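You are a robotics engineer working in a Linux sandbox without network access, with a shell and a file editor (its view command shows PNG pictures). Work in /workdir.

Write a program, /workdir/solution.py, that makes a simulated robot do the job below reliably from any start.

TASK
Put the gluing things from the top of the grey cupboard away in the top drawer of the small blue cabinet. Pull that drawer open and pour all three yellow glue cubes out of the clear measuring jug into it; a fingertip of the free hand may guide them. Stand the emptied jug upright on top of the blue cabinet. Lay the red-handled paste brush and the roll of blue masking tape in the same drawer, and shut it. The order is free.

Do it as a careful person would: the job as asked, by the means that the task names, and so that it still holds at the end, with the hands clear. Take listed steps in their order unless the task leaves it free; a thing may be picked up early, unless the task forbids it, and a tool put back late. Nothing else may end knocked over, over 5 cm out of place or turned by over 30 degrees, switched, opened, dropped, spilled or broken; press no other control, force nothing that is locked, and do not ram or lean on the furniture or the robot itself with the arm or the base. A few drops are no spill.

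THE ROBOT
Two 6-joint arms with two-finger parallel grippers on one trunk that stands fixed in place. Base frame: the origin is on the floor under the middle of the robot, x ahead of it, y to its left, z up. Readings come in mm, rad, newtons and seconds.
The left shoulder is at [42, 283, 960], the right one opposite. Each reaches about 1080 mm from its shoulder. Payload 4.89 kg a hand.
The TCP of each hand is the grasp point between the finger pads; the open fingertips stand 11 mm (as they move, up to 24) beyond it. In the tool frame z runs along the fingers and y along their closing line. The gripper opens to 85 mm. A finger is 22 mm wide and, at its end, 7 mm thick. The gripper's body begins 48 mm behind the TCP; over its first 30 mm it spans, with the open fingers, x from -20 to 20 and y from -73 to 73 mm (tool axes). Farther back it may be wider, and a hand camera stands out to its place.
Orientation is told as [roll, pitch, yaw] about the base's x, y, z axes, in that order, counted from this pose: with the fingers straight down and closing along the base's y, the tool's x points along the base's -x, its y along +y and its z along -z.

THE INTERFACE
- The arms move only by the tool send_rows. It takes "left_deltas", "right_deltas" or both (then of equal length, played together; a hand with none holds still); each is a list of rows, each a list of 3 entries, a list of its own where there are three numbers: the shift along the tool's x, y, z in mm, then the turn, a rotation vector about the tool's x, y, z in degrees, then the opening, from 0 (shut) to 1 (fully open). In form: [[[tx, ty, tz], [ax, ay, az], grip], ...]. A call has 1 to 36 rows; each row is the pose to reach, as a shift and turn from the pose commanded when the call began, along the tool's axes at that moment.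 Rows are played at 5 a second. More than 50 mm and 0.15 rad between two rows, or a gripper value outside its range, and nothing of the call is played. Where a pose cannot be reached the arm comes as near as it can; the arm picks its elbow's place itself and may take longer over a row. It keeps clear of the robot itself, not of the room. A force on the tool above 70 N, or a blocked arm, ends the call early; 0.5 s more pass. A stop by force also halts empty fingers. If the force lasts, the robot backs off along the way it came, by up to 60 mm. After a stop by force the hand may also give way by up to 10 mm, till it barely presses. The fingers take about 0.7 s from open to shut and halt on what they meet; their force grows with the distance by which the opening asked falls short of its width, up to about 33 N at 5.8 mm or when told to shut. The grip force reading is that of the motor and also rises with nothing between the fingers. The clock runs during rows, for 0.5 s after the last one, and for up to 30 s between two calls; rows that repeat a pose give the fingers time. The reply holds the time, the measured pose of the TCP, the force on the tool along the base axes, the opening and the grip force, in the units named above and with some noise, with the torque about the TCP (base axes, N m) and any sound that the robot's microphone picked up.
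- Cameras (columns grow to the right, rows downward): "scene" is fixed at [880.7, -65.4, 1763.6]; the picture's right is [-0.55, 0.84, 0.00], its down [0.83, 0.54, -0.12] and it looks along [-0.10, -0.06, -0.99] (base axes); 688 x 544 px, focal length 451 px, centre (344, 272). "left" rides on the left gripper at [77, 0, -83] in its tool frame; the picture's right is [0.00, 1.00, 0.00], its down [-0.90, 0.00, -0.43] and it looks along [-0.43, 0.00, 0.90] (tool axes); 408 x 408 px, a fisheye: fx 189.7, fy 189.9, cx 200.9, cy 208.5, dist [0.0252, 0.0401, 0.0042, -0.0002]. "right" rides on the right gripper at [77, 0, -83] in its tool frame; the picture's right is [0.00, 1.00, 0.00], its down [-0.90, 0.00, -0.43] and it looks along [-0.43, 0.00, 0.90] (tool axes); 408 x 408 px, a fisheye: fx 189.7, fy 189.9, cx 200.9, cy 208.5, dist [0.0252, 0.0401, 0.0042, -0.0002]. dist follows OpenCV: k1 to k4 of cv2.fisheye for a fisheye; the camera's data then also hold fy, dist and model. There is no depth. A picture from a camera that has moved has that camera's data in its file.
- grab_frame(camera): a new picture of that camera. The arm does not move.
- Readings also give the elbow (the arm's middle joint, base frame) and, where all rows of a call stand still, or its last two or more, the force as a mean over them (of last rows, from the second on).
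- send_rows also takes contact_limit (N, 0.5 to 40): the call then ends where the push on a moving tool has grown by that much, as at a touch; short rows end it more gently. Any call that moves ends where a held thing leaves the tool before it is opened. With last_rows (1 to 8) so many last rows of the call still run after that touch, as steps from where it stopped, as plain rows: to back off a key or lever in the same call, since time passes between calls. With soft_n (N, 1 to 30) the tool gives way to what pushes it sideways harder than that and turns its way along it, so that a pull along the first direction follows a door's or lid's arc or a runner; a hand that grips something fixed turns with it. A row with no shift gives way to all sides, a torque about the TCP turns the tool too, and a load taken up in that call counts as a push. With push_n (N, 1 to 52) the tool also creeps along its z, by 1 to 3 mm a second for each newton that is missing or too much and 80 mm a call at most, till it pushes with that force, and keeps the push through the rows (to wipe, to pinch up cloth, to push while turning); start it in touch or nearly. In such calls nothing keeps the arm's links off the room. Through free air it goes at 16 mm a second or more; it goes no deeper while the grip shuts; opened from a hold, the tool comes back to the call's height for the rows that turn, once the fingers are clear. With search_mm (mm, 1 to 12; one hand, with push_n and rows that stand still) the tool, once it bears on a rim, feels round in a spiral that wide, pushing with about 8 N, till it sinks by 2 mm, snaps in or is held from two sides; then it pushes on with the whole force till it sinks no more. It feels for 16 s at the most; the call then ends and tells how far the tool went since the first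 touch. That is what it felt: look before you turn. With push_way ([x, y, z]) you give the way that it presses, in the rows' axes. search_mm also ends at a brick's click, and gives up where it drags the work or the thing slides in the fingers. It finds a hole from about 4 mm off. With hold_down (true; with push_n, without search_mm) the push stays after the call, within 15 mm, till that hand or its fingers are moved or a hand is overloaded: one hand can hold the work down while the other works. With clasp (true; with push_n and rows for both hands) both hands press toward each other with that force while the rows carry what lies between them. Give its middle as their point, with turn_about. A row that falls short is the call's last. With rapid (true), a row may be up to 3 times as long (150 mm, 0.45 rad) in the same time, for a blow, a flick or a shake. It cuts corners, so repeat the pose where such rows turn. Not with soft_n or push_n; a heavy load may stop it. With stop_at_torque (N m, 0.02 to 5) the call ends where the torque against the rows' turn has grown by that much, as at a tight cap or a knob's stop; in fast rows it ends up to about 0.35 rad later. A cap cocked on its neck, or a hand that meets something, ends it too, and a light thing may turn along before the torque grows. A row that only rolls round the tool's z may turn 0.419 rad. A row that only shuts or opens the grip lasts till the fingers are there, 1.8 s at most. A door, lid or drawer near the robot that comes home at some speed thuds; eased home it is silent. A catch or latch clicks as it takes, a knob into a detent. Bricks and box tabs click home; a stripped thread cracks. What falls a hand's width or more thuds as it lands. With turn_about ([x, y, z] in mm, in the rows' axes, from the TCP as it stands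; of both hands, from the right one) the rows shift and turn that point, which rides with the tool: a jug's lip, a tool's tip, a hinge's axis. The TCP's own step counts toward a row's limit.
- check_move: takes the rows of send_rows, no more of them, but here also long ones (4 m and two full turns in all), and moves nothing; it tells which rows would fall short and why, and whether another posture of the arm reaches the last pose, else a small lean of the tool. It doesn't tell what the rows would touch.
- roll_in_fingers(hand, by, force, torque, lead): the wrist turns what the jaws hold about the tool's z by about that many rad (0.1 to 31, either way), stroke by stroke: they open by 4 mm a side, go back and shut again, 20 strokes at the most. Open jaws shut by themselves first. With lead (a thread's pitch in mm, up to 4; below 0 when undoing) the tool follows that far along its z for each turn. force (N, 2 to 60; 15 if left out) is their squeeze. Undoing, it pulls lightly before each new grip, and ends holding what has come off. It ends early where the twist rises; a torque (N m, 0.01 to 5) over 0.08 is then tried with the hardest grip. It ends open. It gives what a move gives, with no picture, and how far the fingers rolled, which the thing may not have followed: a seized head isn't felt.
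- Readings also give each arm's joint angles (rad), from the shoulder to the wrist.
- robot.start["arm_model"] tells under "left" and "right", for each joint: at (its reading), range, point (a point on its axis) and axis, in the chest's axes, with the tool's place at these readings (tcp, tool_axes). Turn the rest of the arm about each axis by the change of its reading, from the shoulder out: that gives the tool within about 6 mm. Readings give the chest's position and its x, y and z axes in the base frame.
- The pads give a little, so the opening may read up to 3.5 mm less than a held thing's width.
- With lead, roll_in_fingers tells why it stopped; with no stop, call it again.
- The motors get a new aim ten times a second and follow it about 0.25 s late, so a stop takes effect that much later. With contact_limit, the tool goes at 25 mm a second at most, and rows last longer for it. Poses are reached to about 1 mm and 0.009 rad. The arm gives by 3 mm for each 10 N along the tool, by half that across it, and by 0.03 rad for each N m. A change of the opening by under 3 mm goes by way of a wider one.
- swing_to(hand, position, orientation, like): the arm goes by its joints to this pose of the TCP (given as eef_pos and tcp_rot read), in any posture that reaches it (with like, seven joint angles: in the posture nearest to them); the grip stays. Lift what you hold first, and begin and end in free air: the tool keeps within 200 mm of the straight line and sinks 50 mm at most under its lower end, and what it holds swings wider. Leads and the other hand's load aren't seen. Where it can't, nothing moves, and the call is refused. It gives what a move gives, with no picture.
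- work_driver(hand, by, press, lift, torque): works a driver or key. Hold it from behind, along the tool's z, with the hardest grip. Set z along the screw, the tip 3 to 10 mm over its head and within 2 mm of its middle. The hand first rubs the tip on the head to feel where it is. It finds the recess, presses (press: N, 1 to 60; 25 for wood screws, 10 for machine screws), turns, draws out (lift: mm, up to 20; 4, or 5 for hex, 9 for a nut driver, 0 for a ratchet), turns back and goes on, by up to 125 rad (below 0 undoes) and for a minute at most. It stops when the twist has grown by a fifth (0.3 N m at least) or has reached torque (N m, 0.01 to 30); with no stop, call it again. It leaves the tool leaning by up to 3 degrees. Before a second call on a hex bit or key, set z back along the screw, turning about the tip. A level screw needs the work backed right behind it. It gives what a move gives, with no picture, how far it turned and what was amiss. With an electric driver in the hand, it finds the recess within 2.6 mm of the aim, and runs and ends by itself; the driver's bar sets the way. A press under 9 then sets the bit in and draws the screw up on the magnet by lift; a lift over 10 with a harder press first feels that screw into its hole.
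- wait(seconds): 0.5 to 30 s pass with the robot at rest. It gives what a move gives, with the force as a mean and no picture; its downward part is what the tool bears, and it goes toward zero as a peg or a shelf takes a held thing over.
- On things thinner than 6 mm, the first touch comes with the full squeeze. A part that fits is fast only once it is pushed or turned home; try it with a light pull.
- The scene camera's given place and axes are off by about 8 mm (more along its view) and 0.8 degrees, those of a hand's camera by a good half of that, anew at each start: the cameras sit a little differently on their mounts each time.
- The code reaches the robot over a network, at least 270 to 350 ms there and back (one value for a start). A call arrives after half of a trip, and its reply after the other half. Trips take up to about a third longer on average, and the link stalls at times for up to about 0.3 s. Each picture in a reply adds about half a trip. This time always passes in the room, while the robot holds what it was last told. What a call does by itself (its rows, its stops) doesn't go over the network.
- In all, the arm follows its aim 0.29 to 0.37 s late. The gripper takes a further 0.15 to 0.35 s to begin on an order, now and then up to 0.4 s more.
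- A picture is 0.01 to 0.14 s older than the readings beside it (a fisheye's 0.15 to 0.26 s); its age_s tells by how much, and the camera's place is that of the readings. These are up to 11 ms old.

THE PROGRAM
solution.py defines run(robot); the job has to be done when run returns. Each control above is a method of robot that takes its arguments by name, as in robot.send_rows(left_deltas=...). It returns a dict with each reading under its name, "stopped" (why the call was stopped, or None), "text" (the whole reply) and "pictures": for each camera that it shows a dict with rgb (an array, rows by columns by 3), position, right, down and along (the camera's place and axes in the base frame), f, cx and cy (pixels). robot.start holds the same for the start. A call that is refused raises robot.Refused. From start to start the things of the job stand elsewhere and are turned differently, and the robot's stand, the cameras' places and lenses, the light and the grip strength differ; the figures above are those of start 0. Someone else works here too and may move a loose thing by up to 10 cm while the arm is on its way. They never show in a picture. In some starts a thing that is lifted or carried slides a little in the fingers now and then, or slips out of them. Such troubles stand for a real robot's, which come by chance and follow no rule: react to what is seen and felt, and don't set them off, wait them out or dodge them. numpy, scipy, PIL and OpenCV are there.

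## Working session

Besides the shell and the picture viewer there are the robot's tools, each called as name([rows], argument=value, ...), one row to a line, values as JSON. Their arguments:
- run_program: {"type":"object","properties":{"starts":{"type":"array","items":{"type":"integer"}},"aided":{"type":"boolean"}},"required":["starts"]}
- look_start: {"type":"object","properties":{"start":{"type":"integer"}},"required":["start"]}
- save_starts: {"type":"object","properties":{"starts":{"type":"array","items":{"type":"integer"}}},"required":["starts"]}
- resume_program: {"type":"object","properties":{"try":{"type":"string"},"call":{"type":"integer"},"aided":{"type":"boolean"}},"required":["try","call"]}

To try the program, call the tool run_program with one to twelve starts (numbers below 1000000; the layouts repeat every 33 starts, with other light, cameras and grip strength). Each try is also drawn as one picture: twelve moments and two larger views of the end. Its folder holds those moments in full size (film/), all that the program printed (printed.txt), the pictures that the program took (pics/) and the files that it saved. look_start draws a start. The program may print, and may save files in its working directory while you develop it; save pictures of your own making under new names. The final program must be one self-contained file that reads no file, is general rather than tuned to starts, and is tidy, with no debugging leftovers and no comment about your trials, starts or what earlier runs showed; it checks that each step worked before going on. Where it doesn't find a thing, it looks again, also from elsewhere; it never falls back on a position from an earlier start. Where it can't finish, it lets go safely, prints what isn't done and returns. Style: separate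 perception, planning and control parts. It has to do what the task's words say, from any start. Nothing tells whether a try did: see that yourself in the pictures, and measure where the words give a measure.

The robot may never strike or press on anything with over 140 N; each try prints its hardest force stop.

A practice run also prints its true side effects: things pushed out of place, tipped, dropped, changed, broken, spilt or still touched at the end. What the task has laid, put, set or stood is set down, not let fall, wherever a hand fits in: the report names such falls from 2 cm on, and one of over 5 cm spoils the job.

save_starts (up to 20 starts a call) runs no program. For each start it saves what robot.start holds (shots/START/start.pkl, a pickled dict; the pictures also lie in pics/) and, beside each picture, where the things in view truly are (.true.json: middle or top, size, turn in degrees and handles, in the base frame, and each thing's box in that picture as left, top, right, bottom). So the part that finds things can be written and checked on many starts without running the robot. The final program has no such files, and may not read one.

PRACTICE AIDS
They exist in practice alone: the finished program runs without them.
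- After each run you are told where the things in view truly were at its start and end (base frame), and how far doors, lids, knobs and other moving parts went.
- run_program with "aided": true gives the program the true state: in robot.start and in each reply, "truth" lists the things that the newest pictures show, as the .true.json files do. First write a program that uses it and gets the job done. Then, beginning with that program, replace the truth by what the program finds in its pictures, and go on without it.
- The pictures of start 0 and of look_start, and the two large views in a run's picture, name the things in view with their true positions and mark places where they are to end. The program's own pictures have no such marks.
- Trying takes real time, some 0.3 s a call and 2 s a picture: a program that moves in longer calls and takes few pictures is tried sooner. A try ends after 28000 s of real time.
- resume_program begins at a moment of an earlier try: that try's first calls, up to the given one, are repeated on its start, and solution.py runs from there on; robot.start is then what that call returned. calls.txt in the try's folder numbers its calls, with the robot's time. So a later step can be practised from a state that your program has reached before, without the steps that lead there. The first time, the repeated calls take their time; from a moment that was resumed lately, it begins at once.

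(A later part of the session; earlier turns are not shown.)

```bash
cd /workdir; cat src/b_perception.py | head -420
```

```text
# ======================================================================
# Perception
# ======================================================================

def ramp(values, low, high):
    return np.clip((values - low) / (high - low), 0, 1).astype(np.float32)


class Lens:
    """Where a camera stood for a picture and how it maps the room to pixels.

    The mount is the camera's shift and turn away from its given place, in its own axes.
    """

    def __init__(self, picture, mount=(0.0,) * 6):
        axes = np.array([picture["right"], picture["down"], picture["along"]], float)
        self.position = np.array(picture["position"], float) + np.asarray(mount[:3]) @ axes
        self.axes = cv2.Rodrigues(np.array(mount[3:], float))[0].T @ axes
        self.focal = np.array([picture["f"], picture.get("fy", picture["f"])], float)
        self.centre = np.array([picture["cx"], picture["cy"]], float)
        self.distortion = picture["dist"] if picture.get("model") == "fisheye" else None

    def project(self, points):
        local = (points - self.position) @ self.axes.T
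        if self.distortion is None:
            scale = 1 / np.maximum(local[..., 2], 1e-3)
        else:
            radius = np.hypot(local[..., 0], local[..., 1]) + 1e-9
            angle = np.arctan2(radius, local[..., 2])
            scale = angle * np.polyval([*self.distortion[::-1], 1], angle ** 2) / radius
        return self.centre + self.focal * local[..., :2] * scale[..., None]


class Camera(Lens):
    """One picture, with its projection and its maps of colour evidence (0 to 1)."""

    def __init__(self, picture, mount=(0.0,) * 6):
        super().__init__(picture, mount)
        self.picture, self.rgb = picture, np.asarray(picture["rgb"], np.float32)

    def sample(self, image, points):
        """Values of a map where these base points appear; 0 outside the picture."""
        pixels = np.clip(self.project(points), -9, 9999).astype(np.float32)
        flat = pixels.reshape(-1, pixels.shape[-2], 2)
        parts = [cv2.remap(image, flat[k:k + 30000], None, cv2.INTER_LINEAR) for k in range(0, len(flat), 30000)]
        return np.concatenate(parts).reshape(pixels.shape[:-1])

    @cached_property
    def clear(self):
        """1 where the picture shows the room, 0 on a fisheye's dark corners and at the hand's own fingers."""
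        rows, columns = np.indices(self.rgb.shape[:2])
        across, down = (columns - self.centre[0]) / self.focal[0], (rows - self.centre[1]) / self.focal[1]
        hidden = (np.hypot(across, down) > 1.1) | (down > 0.1)
        return 1 - (hidden & (self.distortion is not None)).astype(np.float32)

    @cached_property
    def _cast(self):
        """The colour cast, as logarithms of the three channels' gains."""
        logs = np.log(cv2.GaussianBlur(self.rgb, (0, 0), 0.7) + 8)
        greyish = logs[(np.ptp(logs, axis=-1) < 0.25) & (self.rgb.mean(-1) > 70)]
        if len(greyish) < 2000:
            return np.zeros(3, np.float32)
        return np.median(greyish - greyish.mean(-1, keepdims=True), axis=0)

    @cached_property
    def _logs(self):
        """Logarithms of the three channels, with the colour cast taken out."""
        return np.moveaxis(np.log(cv2.GaussianBlur(self.rgb, (0, 0), 0.7) + 8) - self._cast, -1, 0)

    @cached_property
    def brightness(self):
        return self._logs.mean(0).astype(np.float32)

    @cached_property
    def blue(self):
        r, g, b = self._logs
        return ramp(np.minimum(b - r - 0.12, 1.6 * (b - g - 0.08)), 0.05, 0.45)

    @cached_property
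    def blueness(self):
        """Like blue, but linear in the pixels' values, so that a blurred edge keeps its place."""
        return (self.rgb[..., 2] - self.rgb[..., :2].mean(-1)) / 70

    @cached_property
    def tint(self):
        """Greenness, in steps of about what the jug's clear plastic adds to grey."""
        r, g, b = np.moveaxis((cv2.GaussianBlur(self.rgb, (0, 0), 0.9) + 8) * np.exp(-self._cast), -1, 0)
        return (g - (r + b) / 2) / 2

    @cached_property
    def veil(self):
        """Rises by about 1 where the jug's plastic draws whatever lies behind it toward its own tint."""
        return -4 * np.log(np.abs(self.tint - JUG_TINT) + 1)

    @cached_property
    def darkness(self):
        return 1 - self.rgb.mean(-1) / 100

    @cached_property
    def red(self):
        r, g, b = self._logs
        return ramp(np.minimum(r - g, r - b) - np.maximum(g - b - 0.15, 0), 0.2, 0.7)

    @cached_property
    def yellow(self):
        r, g, b = self._logs
        return ramp(g - b - 1.3 * np.abs(r - g - 0.27 * (g - b)), 0.13, 0.3)


class Outline:
    """Points on a thing's edges. Each counts where just one of its two faces is seen."""

    def __init__(self, points, tangents, outward, first, second):
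        self.points, self.tangents, self.outward, self.first, self.second = (
            np.array(part, float) for part in np.broadcast_arrays(points, tangents, outward, first, second))

    def __add__(self, other):
        return Outline(*(np.concatenate(pair) for pair in zip(vars(self).values(), vars(other).values())))

    @staticmethod
    def edge(points, first, second):
        first, second = np.broadcast_arrays(np.asarray(first, float), np.asarray(second, float))
        return Outline(points, np.cross(first, second), first + second, first, second)

    @staticmethod
    def border(corners, normal, step):
        """A flat patch; its corners run anticlockwise about the normal, the last side is left open."""
        corners, normal = np.array(corners, float), np.array(normal, float)
        parts = []
        for a, b in zip(corners[:-1], corners[1:]):
            count = max(1, round(np.linalg.norm(b - a) / step))
            points = a + (np.arange(count)[:, None] + 0.5) / count * (b - a)
            parts.append(Outline(points, unit(b - a), np.cross(unit(b - a), normal), normal, -normal))
        return sum(parts[1:], parts[0])

    @staticmethod
    def box(low, high, step):
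        """The upper and the upright edges of a box."""
        bounds, axes, parts = np.array([low, high], float), np.eye(3), []
        for along in range(3):
            i, j = (along + 1) % 3, (along + 2) % 3
            for a, b in itertools.product((0, 1), repeat=2):
                if (i, a) == (2, 0) or (j, b) == (2, 0):
                    continue
                marks = span(bounds[0, along], bounds[1, along], step)
                points = (bounds[a, i] * axes[i] + bounds[b, j] * axes[j]
                          + (marks[:-1] + marks[1:])[:, None] / 2 * axes[along])
                parts.append(Outline.edge(points, (2 * a - 1) * axes[i], (2 * b - 1) * axes[j]))
        return sum(parts[1:], parts[0])

    def _seen_from(self, camera, poses):
        """For each pose and point: whether it counts, and a step of one pixel outward."""
        view = transform(inverse(poses), camera.position[None]) - self.points
        counts = (dot(view, self.first) > 0) != (dot(view, self.second) > 0)
        across = unit(np.cross(self.tangents, view))
        across *= np.sign(dot(across, self.outward))[..., None]
        return counts, across * np.linalg.norm(view, axis=-1, keepdims=True) / camera.focal[0]

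    def contrast(self, camera, image, poses, pixels=0.0, width=0.0, foreign=np.inf):
        """Mean of inside minus outside, taken this many pixels plus mm from the outline.

        Steps of more than foreign belong to other things and do not count.
        """
        counts, across = self._seen_from(camera, poses)
        across = pixels * across + width * unit(across)
        inside = camera.sample(image, transform(poses, self.points - across))
        outside_points = transform(poses, self.points + across)
        framed = camera.sample(np.ones_like(image), outside_points) > 0.99
        steps = inside - camera.sample(image, outside_points)
        steps = np.clip(steps, -1, 1) * (np.abs(steps) < foreign)
        return (steps * counts * framed).sum(-1) / np.maximum(counts.sum(-1), 1)

    def edges(self, camera, image, pose, reach):
        """The points at which the map steps down within so many pixels; the steps' pixels and directions."""
        counts, across = self._seen_from(camera, pose)
        pixels = camera.project(transform(pose, self.points))
        normals = unit(camera.project(transform(pose, self.points + across)) - pixels)
        marks = np.arange(-reach - 1.5, reach + 1.6, 0.25)
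        lines = (pixels[:, None] + marks[:, None] * normals[:, None]).astype(np.float32)
        values = cv2.remap(image, lines, None, cv2.INTER_LINEAR, borderValue=np.nan)
        steps = np.nan_to_num(values[:, :-12] - values[:, 12:])
        peaks = steps.argmax(1)[:, None]
        weights = np.maximum(steps - steps.max(1)[:, None] / 2, 0) * (np.abs(np.arange(steps.shape[1]) - peaks) < 12)
        pixels = pixels + normals * (weights @ marks[6:-6] / (weights.sum(1) + 1e-9))[:, None]
        found = counts & np.isfinite(values).all(1) & (steps.max(1) > 0.2)
        return self.points[found], pixels[found], normals[found]


def climb(score, start, steps, rounds=3):
    """Searches ever finer grids for the values with the best score; gives both."""
    best, steps = np.array(start, float), np.array(steps, float)
    offsets = grid(*[np.arange(-2, 3)] * len(best))
    for _ in range(rounds):
        values = best + offsets * steps
        scores = score(values)
        best, steps = values[np.argmax(scores)], steps / 2.5
    return best, float(scores.max())


def climb_level(score, pose, step, step_angle, rounds=3):
    """Like climb, for the place and yaw of an upright thing."""
    def poses(values):
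        return pose @ level(values[..., 0], values[..., 1], 0, values[..., 2])
    best, value = climb(lambda values: score(poses(values)), (0, 0, 0), (step, step, step_angle), rounds)
    return poses(best), value


def robust_fit(residuals, values, spreads):
    """The values that best cancel the residuals (in units of their noise), each drawn toward 0 by its spread."""
    for softness in (8, 4, 2, 1, 1):
        misses = residuals(values)
        slopes = np.array([residuals(values + 0.01 * step) - misses for step in np.diag(spreads)]) / 0.01
        weighted = slopes / (1 + (misses / softness) ** 2)
        values = values - spreads * np.linalg.solve(weighted @ slopes.T + np.eye(len(values)),
                                                    weighted @ misses + values / spreads)
    return values


def pad_outline():
    """The long sides and the tips of the dark pads of an open hand, in the tool frame."""
    parts = []
    for side in (-1, 1):
        def corner(x, z):
            return 11.75 * x, side * (43.45 + 0.25 * x), 11.4 - z

        corners = [corner(-1, 28), corner(-1, 2), corner(-0.75, 0), corner(0.75, 0), corner(1, 2), corner(1, 28)]
        parts += [Outline.border(corners[k:k + 2][::side], (0, side, 0), 2) for k in (0, 2, 4)]
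    return sum(parts[1:], parts[0])


def cabinet_outline(step, bottom=60.0):
    x, y = CABINET_DEPTH / 2 - 0.7, CABINET_WIDTH / 2 - 0.7
    return Outline.box((-x, -y, bottom), (x, y, CABINET_TOP - 0.3), step)


@dataclass
class Sighting:
    """Edges found in one picture: points of the cabinet, or of the hand if its pose is given, and their pixels."""
    camera: str
    picture: dict
    tool: np.ndarray
    points: np.ndarray
    pixels: np.ndarray
    normals: np.ndarray


class Calibration:
    """Fits the cameras' mounts and the cabinet's pose to the edges of the pads and of the cabinet seen so far."""
    CAMERAS = ("scene", *HANDS)
    SPREADS = np.array([[6, 6, 12, 0.009, 0.009, 0.009], *[[3, 3, 6, 0.005, 0.005, 0.005]] * 2,
                        [30, 30, 1, 0.002, 0.002, 0.1]])
    PIXEL_NOISE = 0.4

    def __init__(self):
        self.values = np.zeros(self.SPREADS.shape)
        self.first_guess = np.eye(4)
        self.sightings = []

    @property
    def cabinet(self):
        x, y, _, _, _, yaw = self.values[-1]
        return self.first_guess @ level(x, y, 0, yaw)

    def camera(self, name, picture):
        return Camera(picture, self.values[self.CAMERAS.index(name)])

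    def add_pads(self, hand, picture, tool):
        """Takes in a picture that shows the hand's open fingers."""
        camera, pads = Camera(picture), pad_outline()
        offsets = grid(span(-14, 14, 2), span(-14, 14, 2), span(-24, 24, 3))
        scores = pads.contrast(camera, camera.darkness, shift(*(-offsets @ camera.axes).T) @ tool, pixels=2)
        if scores.max() > 0.15:
            self.values[self.CAMERAS.index(hand), :3] = offsets[np.argmax(scores)]
            camera = self.camera(hand, picture)
            self._add(Sighting(hand, picture, tool, *pads.edges(camera, camera.darkness, tool, 3)))

    def add_cabinet(self, name, picture):
        """Takes in a picture that may show the cabinet."""
        outline = cabinet_outline(15, 300)
        for reach in (7, 3):
            camera = self.camera(name, picture)
            image = np.where(camera.clear > 0, camera.blueness, np.nan)
            if not self._add(Sighting(name, picture, None, *outline.edges(camera, image, self.cabinet, reach))):
                return
            if reach > 3:
                self.sightings.pop()

    def _add(self, sighting):
        if len(sighting.points) < 12:
            return False
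        self.sightings.append(sighting)
        self.values = robust_fit(self._misses, self.values.ravel(), self.SPREADS.ravel()).reshape(self.SPREADS.shape)
        return True

    def _misses(self, values):
        *mounts, (x, y, z, roll, pitch, yaw) = values.reshape(self.SPREADS.shape)
        cabinet = (self.first_guess @ level(x, y, CABINET_TOP + z, yaw) @ turn("y", pitch) @ turn("x", roll)
                   @ shift(0, 0, -CABINET_TOP))
        misses = []
        for seen in self.sightings:
            lens = Lens(seen.picture, mounts[self.CAMERAS.index(seen.camera)])
            pixels = lens.project(transform(cabinet if seen.tool is None else seen.tool, seen.points))
            misses.append(dot(pixels - seen.pixels, seen.normals))
        return np.concatenate(misses) / self.PIXEL_NOISE


class Area:
    """A level rectangle in some frame, onto which pictures are laid out like a map."""
    CELL = 2.5

    def __init__(self, frame, xs, ys, z):
        self.frame, self.xs, self.ys, self.z = frame, xs, ys, z
        self.x, self.y = np.arange(*xs, self.CELL), np.arange(*ys, self.CELL)

    def map(self, camera, image, height):
        points = transform(self.frame, grid(self.x, self.y, [self.z + height]))
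        return camera.sample(image, points.reshape(len(self.x), len(self.y), 3))

    def pose(self, row, column, yaw=0.0):
        return self.frame @ level(self.xs[0] + row * self.CELL, self.ys[0] + column * self.CELL, self.z, yaw)

    def contains(self, pose, margin=0.0):
        x, y, z = place_of(inverse(self.frame) @ pose)
        return (self.xs[0] + margin <= x <= self.xs[1] - margin and self.ys[0] + margin <= y <= self.ys[1] - margin
                and abs(z - self.z) < 40)

    def inner(self, margin):
        return Area(self.frame, np.add(self.xs, (margin, -margin)), np.add(self.ys, (margin, -margin)), self.z)

    @staticmethod
    def about(pose, reach=150):
        """The square round an upright thing."""
        return Area(pose, (-reach, reach), (-reach, reach), 0)

    def blobs(self, mask, least_size, height):
        """Boxes (frame, low corner, high corner) of this height round the patches of a map, and their sizes."""
        mask = cv2.morphologyEx(mask.astype(np.uint8), cv2.MORPH_OPEN, np.ones((3, 3), np.uint8))
        count, labels, stats, _ = cv2.connectedComponentsWithStats(mask)
        boxes, sizes = [], []
        for label in range(1, count):
            size = stats[label, cv2.CC_STAT_AREA] * self.CELL ** 2
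            if size >= least_size:
                middle, sides, angle = cv2.minAreaRect(np.argwhere(labels == label).astype(np.float32))
                x, y = (np.array(sides) + 1) * self.CELL / 2
                boxes.append((self.pose(*middle, angle * DEG), (-x, -y, 0), (x, y, height)))
                sizes.append(size)
        return boxes, sizes

    def match(self, layers, reach, yaws=(0.0,)):
        """Best pose and score for pairs of a map and a function that weighs places on the thing."""
        marks = np.arange(-round(reach / self.CELL), round(reach / self.CELL) + 1) * self.CELL
        x, y = np.meshgrid(marks, marks, indexing="ij")
        best = (-np.inf, None)
        for yaw in yaws:
            along, across = x * math.cos(yaw) + y * math.sin(yaw), y * math.cos(yaw) - x * math.sin(yaw)
            total = 0
            for image, weigh in layers:
                kernel = weigh(along, across).astype(np.float32)
                total = total + cv2.filter2D(image, -1, kernel / kernel.clip(0).sum(), borderType=cv2.BORDER_CONSTANT)
            row, column = np.unravel_index(np.argmax(total), total.shape)
            if total[row, column] > best[0]:
                best = (float(total[row, column]), self.pose(row, column, yaw))
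        return best[1], best[0] / len(layers)


def find_cabinet(cameras):
    """The pose of the blue cabinet, its front toward the robot, or None."""
    def fit(outline, pixels, width):
        return lambda poses: np.mean([outline.contrast(c, c.blue, poses, pixels, width) for c in cameras], axis=0)

    floor = Area(np.eye(4), (0, 1500), (-1200, 1200), CABINET_TOP)
    blue = sum(floor.map(camera, camera.blue, 0) for camera in cameras)
    seed, _ = floor.match([(blue, lambda x, y: np.hypot(x, y) < CABINET_WIDTH / 2)], CABINET_WIDTH / 2)
    x, y, yaw = grid(span(-200, 200, 25), span(-200, 200, 25), np.arange(-90, 90, 9) * DEG).T
    poses = seed @ level(x, y, -CABINET_TOP, yaw + math.atan2(seed[1, 3], seed[0, 3]))
    pose = poses[np.argmax(fit(cabinet_outline(110), 0, 30)(poses))]
    for step, angle, pixels, width in ((10, 2 * DEG, 1, 14), (3, 0.7 * DEG, 2, 3)):
        pose, value = climb_level(fit(cabinet_outline(20), pixels, width), pose, step, angle, 2)
    if dot(pose[:3, 0], place_of(pose)) < 0:
        pose = pose @ turn("z", math.pi)
    return pose if value > 0.08 else None


def find_tape(camera, area):
    """The pose of the roll of tape lying on this area, or None."""
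    def weigh(x, y):
        radius = np.hypot(x, y)
        return (1.0 * (abs(radius - 48.5) < 7.5) - 1.0 * (abs(radius - 31) < 8) - 0.45 * (abs(radius - 78) < 6))

    pose, value = area.match([(area.map(camera, camera.blue, TAPE_HEIGHT), weigh)], 85)
    if value < 0.3:
        return None
    radial = circle(1, 0, 48)
    core = circle(TAPE_CORE_RADIUS, TAPE_HEIGHT, 48)[::-1]
    outline = (Outline.edge(circle(TAPE_RADIUS, TAPE_HEIGHT, 48), (0, 0, 1), radial)
               + Outline.edge(circle(TAPE_RADIUS, 0, 48), (0, 0, -1), radial)
               + Outline.border([*core, core[0]], (0, 0, 1), 6))
    best, value = climb(lambda xy: outline.contrast(camera, camera.blue, pose @ shift(*xy.T), 1.5, 1), (0, 0), (3, 3))
    return pose @ shift(*best) if value > 0.25 else None


def brush_half_width(x):
    return np.interp(x, *zip(*BRUSH_HANDLE, (BRUSH_END, BRUSH_HALF_WIDTH)), left=-99, right=-99)


def find_brush(camera, area):
    """The pose of the brush lying on this area, or None."""
    shoulder = BRUSH_HANDLE[-1][0]

    def weigh(x, y):
        handle = (abs(y) < brush_half_width(x)) & (x < shoulder)
        around = (abs(y) < 38) & (x > BRUSH_HANDLE[0][0] - 15) & (x < shoulder + 20)
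        return 1.0 * handle - 0.6 * (around & ~handle)

    red = area.map(camera, camera.red, BRUSH_HEIGHT / 2)
    pose, value = area.match([(red, weigh)], 130, np.arange(0, 360, 6) * DEG)
    if value < 0.3:
        return None
    corners = [(x, side * y, BRUSH_HEIGHT / 2) for side in (1, -1) for x, y in BRUSH_HANDLE[::-side]]
```

```bash
cd /workdir; cat src/b_perception.py | sed -n '420,700p'
```

```text
    corners = [(x, side * y, BRUSH_HEIGHT / 2) for side in (1, -1) for x, y in BRUSH_HANDLE[::-side]]
    outline = (Outline.border(corners[:len(BRUSH_HANDLE)] + corners[len(BRUSH_HANDLE) + 1:], (0, 0, 1), 4)
               + Outline.border([(shoulder, y, BRUSH_HEIGHT) for y in (-18, 18)], (0, 0, 1), 2))
    pose, value = climb_level(lambda poses: outline.contrast(camera, camera.red, poses, 1.5, 3), pose, 2, 2 * DEG)
    return pose if value > 0.25 else None


def find_cubes(camera, area):
    """Boxes round the cubes on this area, and about how many cubes they hold."""
    boxes, sizes = area.blobs(area.map(camera, camera.yellow, CUBE_HEIGHT / 2) > 0.5, 200, CUBE_SIDE)
    return boxes, sum(max(1, round(size / (1.4 * CUBE_SIDE ** 2))) for size in sizes)


def find_clutter(camera, area, things):
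    """Boxes round the dark things on this area, other than those at the poses given."""
    seen = area.map(camera, camera.clear, 0) > 0.99
    brightness = area.map(camera, camera.brightness, 0)
    dark = seen & (brightness < np.median(brightness[seen]) - 0.45) if seen.any() else seen
    points = transform(area.frame, grid(area.x, area.y, [area.z]))
    for name, pose in things.items():
        x, y, _ = transform(inverse(pose), points).T
        covered = (abs(x) < BRUSH_END + 25) & (abs(y) < 48) if name == "brush" else np.hypot(x, y) < 85
        dark &= ~covered.reshape(dark.shape)
    return area.blobs(dark, 1500, CLUTTER_HEIGHT)[0]


def find_opening(camera, cabinet):
    """How far the top drawer stands open, from the outline of its front."""
    panel = Outline.box((CABINET_FRONT, -PANEL_HALF_WIDTH, PANEL_BOTTOM),
                        (CABINET_FRONT + PANEL_THICKNESS, PANEL_HALF_WIDTH, PANEL_TOP), 10)
    openings = span(0, 325, 1)
    scores = np.min([panel.contrast(camera, camera.blue, cabinet @ shift(-openings), 1.5, width)
                     for width in (2, 6)], axis=0)
    return float(openings[np.argmax(scores)]) if scores.max() > 0.2 else 0.0


def jug_wall(azimuths, heights):
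    radii = np.interp(heights, (0, JUG_HEIGHT), (JUG_FOOT_RADIUS, JUG_RIM_RADIUS))
    return np.stack(np.broadcast_arrays(radii * np.cos(azimuths), radii * np.sin(azimuths), heights), -1)


def jug_outlines():
    """The round body of the jug, and its handle."""
    facet, taper = 10 * DEG, (JUG_RIM_RADIUS - JUG_FOOT_RADIUS) / JUG_HEIGHT

    def normals(azimuths):
        return np.stack([np.cos(azimuths), np.sin(azimuths), np.full(len(azimuths), -taper)], -1)

    ring = np.arange(0, 2 * math.pi - 0.01, facet)
    azimuths, heights = grid(ring, span(20, 130, 19)).T
    body = (Outline.edge(jug_wall(azimuths, heights), normals(azimuths - facet / 2), normals(azimuths + facet / 2))
            + Outline.edge(jug_wall(ring, JUG_HEIGHT), (0, 0, 1), normals(ring))
            + Outline.edge(jug_wall(ring[::2], 0), (0, 0, -1), normals(ring[::2])))
    x, y = STRAP_THICKNESS / 2, STRAP_WIDTH / 2
    handle = (Outline.box((STRAP_X - x, -y, STRAP_BOTTOM), (STRAP_X + x, y, STRAP_TOP - 15), 11)
              + Outline.box((STRAP_X + 8, -y, STRAP_TOP - 2 * x), (-JUG_RIM_RADIUS - 3, y, STRAP_TOP), 11))
    return body, handle


JUG_BODY, JUG_HANDLE = jug_outlines()
JUG_MARKS = np.concatenate([grid(span(first, last, 4) * DEG, [height]) for height, first, last in JUG_SCALE])


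def jug_place_evidence(camera, poses, width):
    """How clearly the jug's round body, and cubes in its foot, show at these poses."""
    inside, outside = (camera.sample(camera.yellow, transform(poses, ring)).mean(-1)
                       for ring in (circle(30, CUBE_HEIGHT + 4, 18), circle(56, CUBE_HEIGHT - 6, 18)))
    cubes = np.maximum(inside - 1.5 * outside, 0)
    return 2 * cubes + JUG_BODY.contrast(camera, camera.veil, poses, 1.5, width, foreign=3.5)


def jug_turn_evidence(camera, poses):
    """How clearly the jug's handle and its red scale show at these poses."""
    below, on, above = (camera.sample(camera.tint, transform(poses, jug_wall(JUG_MARKS[:, 0], JUG_MARKS[:, 1] + rise)))
                        for rise in (-7, 0, 7))
    scale = np.clip(np.minimum(below, above) - on, -0.5, 1.5).mean(-1)
    return scale + JUG_HANDLE.contrast(camera, camera.veil, poses, 2, 1, foreign=3)


def jug_places(cameras, area):
    """The three likeliest places for the jug on an area, and the best one's lead in evidence over all far from it."""
    xy = grid(span(*area.xs, 7), span(*area.ys, 7))
    scores = np.mean([jug_place_evidence(camera, area.frame @ shift(*xy.T, area.z), 4) for camera in cameras], axis=0)
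    places, lead = [], scores.max() - scores[np.linalg.norm(xy - xy[np.argmax(scores)], axis=1) > 70].max()
    for _ in range(3):
        peak = xy[np.argmax(scores)]
        places.append(area.frame @ shift(*peak, area.z))
        scores[np.linalg.norm(xy - peak, axis=1) < 20] = -np.inf
    return places, lead


def find_jug(camera, area):
    """About where the jug stands on this area, or None. A far picture does not tell how it is turned."""
    places, lead = jug_places([camera], area.inner(30))
    return places[0] if lead > 0.27 else None


def fit_jug(cameras, guess, yaws):
    """The jug's pose from close pictures, about the guess and turned from it by about one of the yaws; or None."""
    def by_place(poses):
        return sum(jug_place_evidence(camera, poses, 1) for camera in cameras)

    def by_turn(poses):
        return sum(jug_turn_evidence(camera, poses) for camera in cameras)

    seeds = np.array([guess, *jug_places(cameras, Area.about(guess))[0]])
    places = (seeds[:, None] @ shift(*grid(span(-9, 9, 3), span(-9, 9, 3)).T)).reshape(-1, 4, 4)
    scores = by_place(places) + np.array([by_turn(places @ turn("z", yaw)) for yaw in yaws])
    row, column = np.unravel_index(np.argmax(scores), scores.shape)
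    pose, value = climb_level(lambda poses: by_place(poses) + by_turn(poses),
                              places[column] @ turn("z", yaws[row]), 1.2, 1.5 * DEG, 2)
    rival = scores[np.abs(wrapped(yaws - yaws[row])) > 25 * DEG].max(initial=0)
    return pose if value > len(cameras) and value > rival + 0.55 else None


def find_again(name, camera, last):
    """A thing's pose in a close picture, if it is still about where it was last seen; or None."""
    if name == "jug":
        pose = fit_jug([camera], last, np.zeros(1))
        return last if pose is not None and gap(pose, last)[0] < 7 else None
    pose = FINDERS[name](camera, Area.about(last))
    return pose if pose is not None and gap(pose, last)[0] < 14 and gap(pose, last)[1] < 10 * DEG else None


FINDERS = {"jug": find_jug, "brush": find_brush, "tape": find_tape}
```

```bash
cd /workdir; cat src/c_planning.py | sed -n '1,330p'
```

```text
# ======================================================================
# Planning
# ======================================================================

STANDOFF = 110.0        # from where a grasp is approached
LIFT = 45.0             # how high a thing is carried over its support
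HOVER = 25.0            # where the feeling descent onto an open support begins
HIGHEST_REST = 38.0     # how high a thing may come to rest on others in the drawer
TRANSIT_MARGIN = 22.0
CLOSE_MARGIN = 1.5
TRIED_GRIPS = 24
RELAY_COST = 3.0        # of setting a thing down once more on its way
FULL_TILT = 135 * DEG
WIDE_OPEN, OPEN_ENOUGH, HALF_OPEN = 300.0, 250.0, 150.0
FRONT_PITCHES = ((55, 55), (55, 68), (55, 80), (55, 92), (55, 104))
INSIDE_PITCHES = ((95, 95), (105, 105), (115, 115))
RUN_UP = 15.0           # before the fingertips meet the drawer's front
BAR_APPROACH_WIDTH, BAR_PULLING_WIDTH = 30.0, 16.0
WRISTS = (1, -1)        # the two postures of a wrist: the sign of its middle joint
CAMERA_IN_TOOL = (77.0, 0.0, -83.0)
JOINT_WEIGHTS = np.array([1.0, 1.0, 0.7, 0.4, 0.4, 0.2])


def other_hand(hand):
    return HANDS[1 - HANDS.index(hand)]


class Arm:
    """Kinematics of one arm. The left one is worked out as the mirror image of the right."""
    JOINTS = [0, 1, 3, 4, 5, 6]

    def __init__(self, hand, model, chest):
        self.hand = hand
        self.mirror = np.array([1.0, 1.0 if hand == "right" else -1.0, 1.0])
        points, axes = np.array(model["point"])[self.JOINTS], np.array(model["axis"])[self.JOINTS]
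        self.base = points[0] + chest
        self.limits = np.array(model["range"])[self.JOINTS].T
        self.upper, self.fore = (np.linalg.norm(np.cross(points[k + 1] - points[k], axes[1])) for k in (1, 2))
        self.shoulder_offset, self.elbow_offset, _, self.wrist_offset = np.abs((points[1:5] - points[0]) @ axes[1])
        self.wrist_length = abs((points[5] - points[4]) @ axes[4])
        self.tool_length = abs((np.array(model["tcp"]) - points[4]) @ axes[5])

    @staticmethod
    def _plane(azimuth):
        cos, sin = np.cos(azimuth), np.sin(azimuth)
        return np.stack([cos, sin, 0 * cos], -1), np.stack([-sin, cos, 0 * cos], -1), np.array([0.0, 0.0, 1.0])

    def _chain(self, joints):
        """Elbow and wrist in the arm's plane, the plane's normal, and the wrist's axes (base frame)."""
        ahead, side, up = self._plane(joints[..., 0])
        shoulder, elbow, bend, swivel, roll = (joints[..., k, None] for k in range(1, 6))
        elbow_at = self.upper * (np.sin(shoulder) * ahead + np.cos(shoulder) * up)
        wrist_at = elbow_at + self.fore * (np.sin(shoulder + elbow) * ahead + np.cos(shoulder + elbow) * up)
        pitch = shoulder + elbow - bend
        stem = np.cos(pitch) * ahead - np.sin(pitch) * up
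        z = np.cos(swivel) * side - np.sin(swivel) * (np.sin(pitch) * ahead + np.cos(pitch) * up)
        x = -np.cos(roll) * stem - np.sin(roll) * np.cross(z, stem)
        return [vector * self.mirror for vector in (elbow_at, wrist_at, side, stem, x, z)]

    def poses(self, joints):
        _, wrist, side, stem, x, z = self._chain(joints)
        poses = np.tile(np.eye(4), joints.shape[:-1] + (1, 1))
        tcp = self.base + wrist + self.wrist_offset * side + self.wrist_length * stem + self.tool_length * z
        poses[..., :3, :] = np.stack([x, np.cross(z, x), z, tcp], -1)
        return poses

    def solve(self, poses, wrist):
        """Joint angles, elbow up, for these tool poses; and how strained each is (inf: out of reach)."""
        x, z = poses[..., :3, 0] * self.mirror, poses[..., :3, 2] * self.mirror
        centre = (place_of(poses) - self.base) * self.mirror - self.tool_length * z
        radius = np.maximum(np.hypot(centre[..., 0], centre[..., 1]), self.wrist_offset)
        azimuth = np.arctan2(centre[..., 1], centre[..., 0]) - np.arcsin(self.wrist_offset / radius)
        ahead, side, up = self._plane(azimuth)
        swivel = wrist * np.arccos(np.clip(dot(z, side), -1, 1))
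        pitch = np.arctan2(-wrist * dot(z, ahead), -wrist * z[..., 2])
        stem = np.cos(pitch)[..., None] * ahead - np.sin(pitch)[..., None] * up
        out, high = dot(centre - self.wrist_length * stem, ahead), (centre - self.wrist_length * stem)[..., 2]
        elbow = np.arccos(np.clip((out ** 2 + high ** 2 - self.upper ** 2 - self.fore ** 2)
                                  / (2 * self.upper * self.fore), -1, 1))
        shoulder = np.arctan2(out, high) - np.arctan2(self.fore * np.sin(elbow), self.upper + self.fore * np.cos(elbow))
        middle = self.limits[:, 3].mean()
        bend = middle + wrapped(shoulder + elbow - pitch - middle)
        roll = np.arctan2(-dot(x, np.cross(z, stem)), -dot(x, stem))
        joints = np.stack([azimuth, shoulder, elbow, bend, swivel, roll], -1)
        slack = np.minimum.reduce([(elbow - 0.2) / 0.45, (np.abs(np.sin(swivel)) - 0.3) / 0.35,
                                   (self.room(joints) - 0.05) / 0.3, (radius - 215) / 150])
        return joints, np.where(slack > 0, np.clip(1 - slack, 0, 1), np.inf)

    def room(self, joints):
        """The least angle left to a joint's limit."""
        return np.minimum(joints - self.limits[0], self.limits[1] - joints).min(-1)

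    def spheres(self, joints):
        """Rows of (x, y, z, radius) round the upper arm, the forearm and the wrist."""
        elbow, wrist, side, stem, _, z = (vector[..., None, :] for vector in self._chain(joints))

        def row(a, b, count, radius):
            centres = self.base + a + np.linspace(0, 1, count)[:, None] * (b - a)
            return np.concatenate([centres, np.full(centres.shape[:-1] + (1,), radius)], -1)

        shoulder, inner, outer = self.shoulder_offset * side, self.elbow_offset * side, self.wrist_offset * side
        hub = wrist + outer + self.wrist_length * stem
        upper = [row(0 * side - (0, 0, 90), 0 * side, 2, 75), row(shoulder, elbow + shoulder, 6, 66)]
        fore = [row(elbow + inner, wrist + inner, 7, 62)]
        hand_side = [row(wrist + 0.5 * outer, wrist + outer - 20 * stem, 2, 52),
                     row(hub - 50 * stem, hub - 20 * z, 2, 52), row(hub + 30 * z, hub + 80 * z, 2, 50)]
        return [np.concatenate(part, -2) for part in (upper, fore, hand_side)]

    @property
    def parked(self):
        """Joint angles with the arm drawn in and turned aside."""
        return np.array([-1.0, -0.3, 1.9, 1.6, math.pi / 2, -1.0])


def balls(centres, radius):
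    centres = np.asarray(centres, float).reshape(-1, 3)
    return np.column_stack([centres, np.full(len(centres), radius)])


def moved_balls(poses, spheres):
    centres = transform(poses, spheres[:, :3])
    return np.concatenate([centres, np.broadcast_to(spheres[:, 3:], centres.shape[:-1] + (1,))], -1)


def hand_spheres(width):
    """Spheres round the gripper and its camera, in the tool frame."""
    tip, half = fingertip(width), width / 2
    parts = [balls(grid([0], [-18, 18], [-68]), 26), balls(grid([0], [0], [-105, -135]), 46),
             balls((85, 0, -95), 31), balls((55, 0, -120), 22)]
    for side in (-1, 1):
        knuckle, elbow = np.array([0, side * (half + 17), tip - 50]), np.array([0, side * (46 + half / 5), tip - 92])
        parts += [balls(grid([-7.5, 7.5], [side * (half + 3.5)], [tip - 3.5, tip - 16]), 3.5),
                  balls((0, side * (half + 9), tip - 32), 11), balls(knuckle, 16),
                  balls((knuckle + elbow) / 2, 18), balls(elbow, 21)]
    return np.concatenate(parts)


HAND_HULL = np.concatenate([balls((0, 0, -5), 52), balls((0, 0, -70), 76), balls((80, 0, -100), 36)])


@dataclass
class Shape:
    """A loose thing as spheres (for carrying), as a rough hull, and as boxes (as an obstacle)."""
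    spheres: np.ndarray
    hull: np.ndarray
    boxes: list


SHAPES = {
    "jug": Shape(
        np.concatenate([balls(circle(41, 10, 12), 10), balls(circle(51, 135, 16), 10), balls((69, 0, 138), 7),
                        balls(circle(33, 32, 8), 20), balls(circle(39, 112, 8), 20), balls((0, 0, 56), 54),
                        balls((0, 0, 86), 57), balls(grid([STRAP_X], [0], [42, 70, 130]), 12)]),
        balls((0, 0, 75), 96),
        [((-60, -60, 0), (JUG_LIP, 60, JUG_HEIGHT)), ((-101, -12, 0), (-60, 12, JUG_HEIGHT))]),
    "tape": Shape(
        balls(circle(45.5, 11, 20), 11), balls((0, 0, 12), 58),
        [((-x, -y, 0), (x, y, TAPE_HEIGHT)) for x, y in ((56, 22), (43, 43), (22, 56))]),
    "brush": Shape(
        np.concatenate([balls([(x, side * max(0.0, np.interp(x, (-60, -35, 10), (7, 3, 17.5))), 8)
                               for x in span(-107, 103, 15) for side in (-1, 1)], 8)]),
        balls(grid([-70, 0, 70], [0], [8]), 48),
        [((-115, -15, 0), (-14, 15, BRUSH_HEIGHT)), ((-14, -26, 0), (BRUSH_END, 26, BRUSH_HEIGHT))]),
}

# Propped up here, the brush would tip its handle up too high for the drawer to shut.
BRUSH_NECK = balls(grid([-20, 0, 20], [0], [8]), 16)
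JUG_ANY_TURN = [((-x, -y, 0), (x, y, JUG_HEIGHT + 10)) for x, y in ((112, 45), (87, 87), (45, 112))]
TRUNK_BOXES = [((-105, -565, 740), (185, 565, 800)), ((-75, -75, 0), (75, 75, 800)),
               ((-100, -35, 800), (-30, 35, 2000))]


@dataclass
class Layout:
    """What is known of the room."""
    cabinet: np.ndarray
    opening: float = 0.0
    things: dict = field(default_factory=dict)
    jug_turn_known: bool = False
    cubes: list = field(default_factory=list)
    clutter: list = field(default_factory=list)

    @property
    def cupboard_top(self):
        return Area(self.cabinet, CUPBOARD_X, CUPBOARD_Y, CUPBOARD_TOP)

    @property
    def cabinet_top(self):
        return Area(self.cabinet, (CABINET_FRONT, -CABINET_FRONT), (-CABINET_WIDTH / 2, CABINET_WIDTH / 2), CABINET_TOP)

    @property
    def drawer_floor(self):
        front = CABINET_FRONT - self.opening + DRAWER_FRONT_WALL
        return Area(self.cabinet, (front, front + DRAWER_LENGTH), (-DRAWER_HALF_WIDTH, DRAWER_HALF_WIDTH), DRAWER_FLOOR)

    def note(self, name, pose):
        """Takes in a thing's pose from a far picture. That tells the jug's turn only if it has stayed in place."""
        if name == "jug":
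            self.jug_turn_known = self.jug_turn_known and gap(pose, self.things["jug"])[0] < 20
            if self.jug_turn_known:
                pose = shift(*place_of(pose - self.things["jug"])) @ self.things["jug"]
        self.things[name] = pose

    def furniture(self):
        """Boxes (frame, low corner, high corner) of all that is fixed."""
        half, (back, left), (front, right) = CABINET_WIDTH / 2, *np.array([CUPBOARD_X, CUPBOARD_Y]).T[::-1]
        middle = (left + right) / 2
        boxes = [((CABINET_FRONT, -half, 0), (-CABINET_FRONT, half, CABINET_TOP)),
                 ((BAR_X - 8, -65, 0), (CABINET_FRONT, 65, PANEL_BOTTOM - 35)),
                 ((front, right, 0), (back, left, CUPBOARD_TOP)),
                 ((front - 45, middle - 65, 450), (front, middle + 65, CUPBOARD_TOP - 20)),
                 ((front, right - 400, 0), (back, right, CUPBOARD_TOP)),
                 ((WALL_X, -3000, 0), (WALL_X + 500, 3000, 3000))]
        return [(self.cabinet, *box) for box in boxes] + [(np.eye(4), *box) for box in TRUNK_BOXES] + self.clutter

    def drawer(self):
        front, half = CABINET_FRONT - self.opening, DRAWER_HALF_WIDTH
        boxes = [((front, -PANEL_HALF_WIDTH, PANEL_BOTTOM), (front + PANEL_THICKNESS, PANEL_HALF_WIDTH, PANEL_TOP)),
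                 ((front, -half, PANEL_BOTTOM), (front + DRAWER_FRONT_WALL, half, DRAWER_RIM)),
                 ((BAR_X - self.opening - 6, -62, BAR_Z - 6), (front, 62, BAR_Z + 6)),
                 ((front, -half, PANEL_BOTTOM - 30), (CABINET_FRONT, half, DRAWER_FLOOR)),
                 ((front, half, PANEL_BOTTOM), (CABINET_FRONT, half + 8, DRAWER_RIM)),
                 ((front, -half - 8, PANEL_BOTTOM), (CABINET_FRONT, -half, DRAWER_RIM))]
        return [(self.cabinet, *box) for box in boxes]

    def loose(self, without=()):
        return self.cubes + [(pose, *box) for name, pose in self.things.items() if name not in without
                             for box in (SHAPES[name].boxes if name != "jug" or self.jug_turn_known else JUG_ANY_TURN)]

    def obstacles(self, without=(), contents=True):
        """All boxes, but those of the things named and, if so asked, of the drawer's contents."""
        loose = [box for box in self.loose(without) if contents or box[0][2, 3] > DRAWER_RIM]
        return self.furniture() + self.drawer() + loose


def box_clearance(spheres, boxes):
    """The least gap between spheres (n, m, 4) and boxes, for each of the n."""
    spheres = spheres.astype(np.float32)
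    least, last = np.full(spheres.shape[:-1], 1e4, np.float32), None
    for frame, low, high in boxes:
        if frame is not last:
            offsets = (spheres[..., :3] - place_of(frame).astype(np.float32)).reshape(-1, 3)
            local, last = (frame[:3, :3].T.astype(np.float32) @ offsets.T).reshape(3, *least.shape), frame
        x, y, z = (np.maximum(float(a) - values, values - float(b)) for values, a, b in zip(local, low, high))
        outside = np.sqrt(np.maximum(x, 0) ** 2 + np.maximum(y, 0) ** 2 + np.maximum(z, 0) ** 2)
        least = np.minimum(least, outside + np.minimum(np.maximum(np.maximum(x, y), z), 0))
    return (least - spheres[..., 3]).min(-1)


def sphere_clearance(a, b):
    distances = np.linalg.norm(a[..., :, None, :3] - b[..., None, :, :3], axis=-1)
    return (distances - a[..., :, None, 3] - b[..., None, :, 3]).min((-1, -2))


class Space:
    """Where one arm may go, with its fingers at some opening and maybe a thing in them."""

    def __init__(self, arm, boxes, other_arm, width, grip=None):
        self.arm, self.boxes, self.other_arm = arm, boxes, other_arm
        self.body, self.hull = hand_spheres(width), HAND_HULL
        if grip:
            shape = SHAPES[grip.grasps.name]
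            self.body = np.concatenate([self.body, moved_balls(inverse(grip.hold), shape.spheres)])
            self.hull = np.concatenate([self.hull, moved_balls(inverse(grip.hold), shape.hull)])

    def clearance(self, joints):
        poses = self.arm.poses(joints)
        upper, fore, wrist = self.arm.spheres(joints)
        hull = moved_balls(poses, self.hull)
        outer = np.concatenate([wrist, hull], -2)
        room = box_clearance(np.concatenate([fore, wrist, moved_balls(poses, self.body)], -2), self.boxes)
        return np.minimum.reduce([room, sphere_clearance(upper, outer), sphere_clearance(fore, hull) + 25,
                                  sphere_clearance(np.concatenate([upper, fore, outer], -2), self.other_arm) - 20])

    def strain(self, poses, wrist, margin=CLOSE_MARGIN):
        """Strain at each pose; inf where it is out of reach or in collision."""
        joints, strain = self.arm.solve(poses, wrist)
        reached = np.flatnonzero(np.isfinite(strain))
        for part in np.array_split(reached, 1 + len(reached) // 400) if len(reached) else ():
            strain[part[self.clearance(joints[part]) < margin]] = np.inf
        return strain

    def follows(self, poses, wrist, margin=CLOSE_MARGIN):
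        """Whether the tool can run through these poses in one sweep."""
        joints, strain = self.arm.solve(poses, wrist)
        return bool(np.isfinite(strain).all() and np.abs(np.diff(joints, axis=0)).max(initial=0) < 0.6
                    and (self.clearance(joints) >= margin).all())

    def crosses(self, joints):
        """Whether a path keeps well clear of things, but for its ends, which may be near them."""
        room, gained = self.clearance(joints), 2.0 * np.arange(len(joints))
        needed = np.minimum(np.minimum(room[0] + gained, room[-1] + gained[::-1]), TRANSIT_MARGIN)
        return bool((room + 1 >= needed).all())

    def route(self, start, goal):
        """Joint angles, close together, that lead from start to goal through free air; or None."""
        nodes = np.concatenate([[start, goal], self._stopovers(start, goal)])
        keep = (self.clearance(nodes) > TRANSIT_MARGIN) & (self.arm.room(nodes) > 0.1) & (nodes[:, 2] > 0.4)
        keep[:2] = True
        nodes = nodes[keep]
        costs = np.linalg.norm((nodes[:, None] - nodes) * JOINT_WEIGHTS, axis=-1) + 0.1
        passed = set()
        for _ in range(300):
            total, before = dijkstra(costs, indices=0, return_predecessors=True)
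            if not np.isfinite(total[1]):
                return None
            chain = [1]
            while chain[0] != 0:
                chain.insert(0, before[chain[0]])
            legs = {(a, b): joint_line(nodes[a], nodes[b]) for a, b in zip(chain, chain[1:])}
            for (a, b), leg in legs.items():
                if (a, b) not in passed and not self.crosses(np.concatenate([[nodes[a]], leg])):
                    costs[a, b] = costs[b, a] = np.inf
                    break
                passed.add((a, b))
            else:
                return np.concatenate([[start], *legs.values()])
        return None

    @staticmethod
    def _stopovers(start, goal):
        """Postures between two others, with the hand raised or drawn in."""
        mix, shoulder, elbow = grid([0, 0.5, 1], [0, -0.2, -0.45, -0.8], [0, -0.3, 0.3]).T
        nodes = start + mix[:, None] * (goal - start)
        nodes[:, 1:4] += np.column_stack([shoulder, elbow, shoulder + elbow])
        generator = np.random.default_rng(0)
        scattered = start + generator.random((60, 6)) * (goal - start) + generator.normal(0, 0.3, (60, 6))
        scattered[:, 1:3] = generator.uniform((-0.3, 1.2), (0.5, 2.1), (60, 2))
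        return np.concatenate([nodes, scattered])
```

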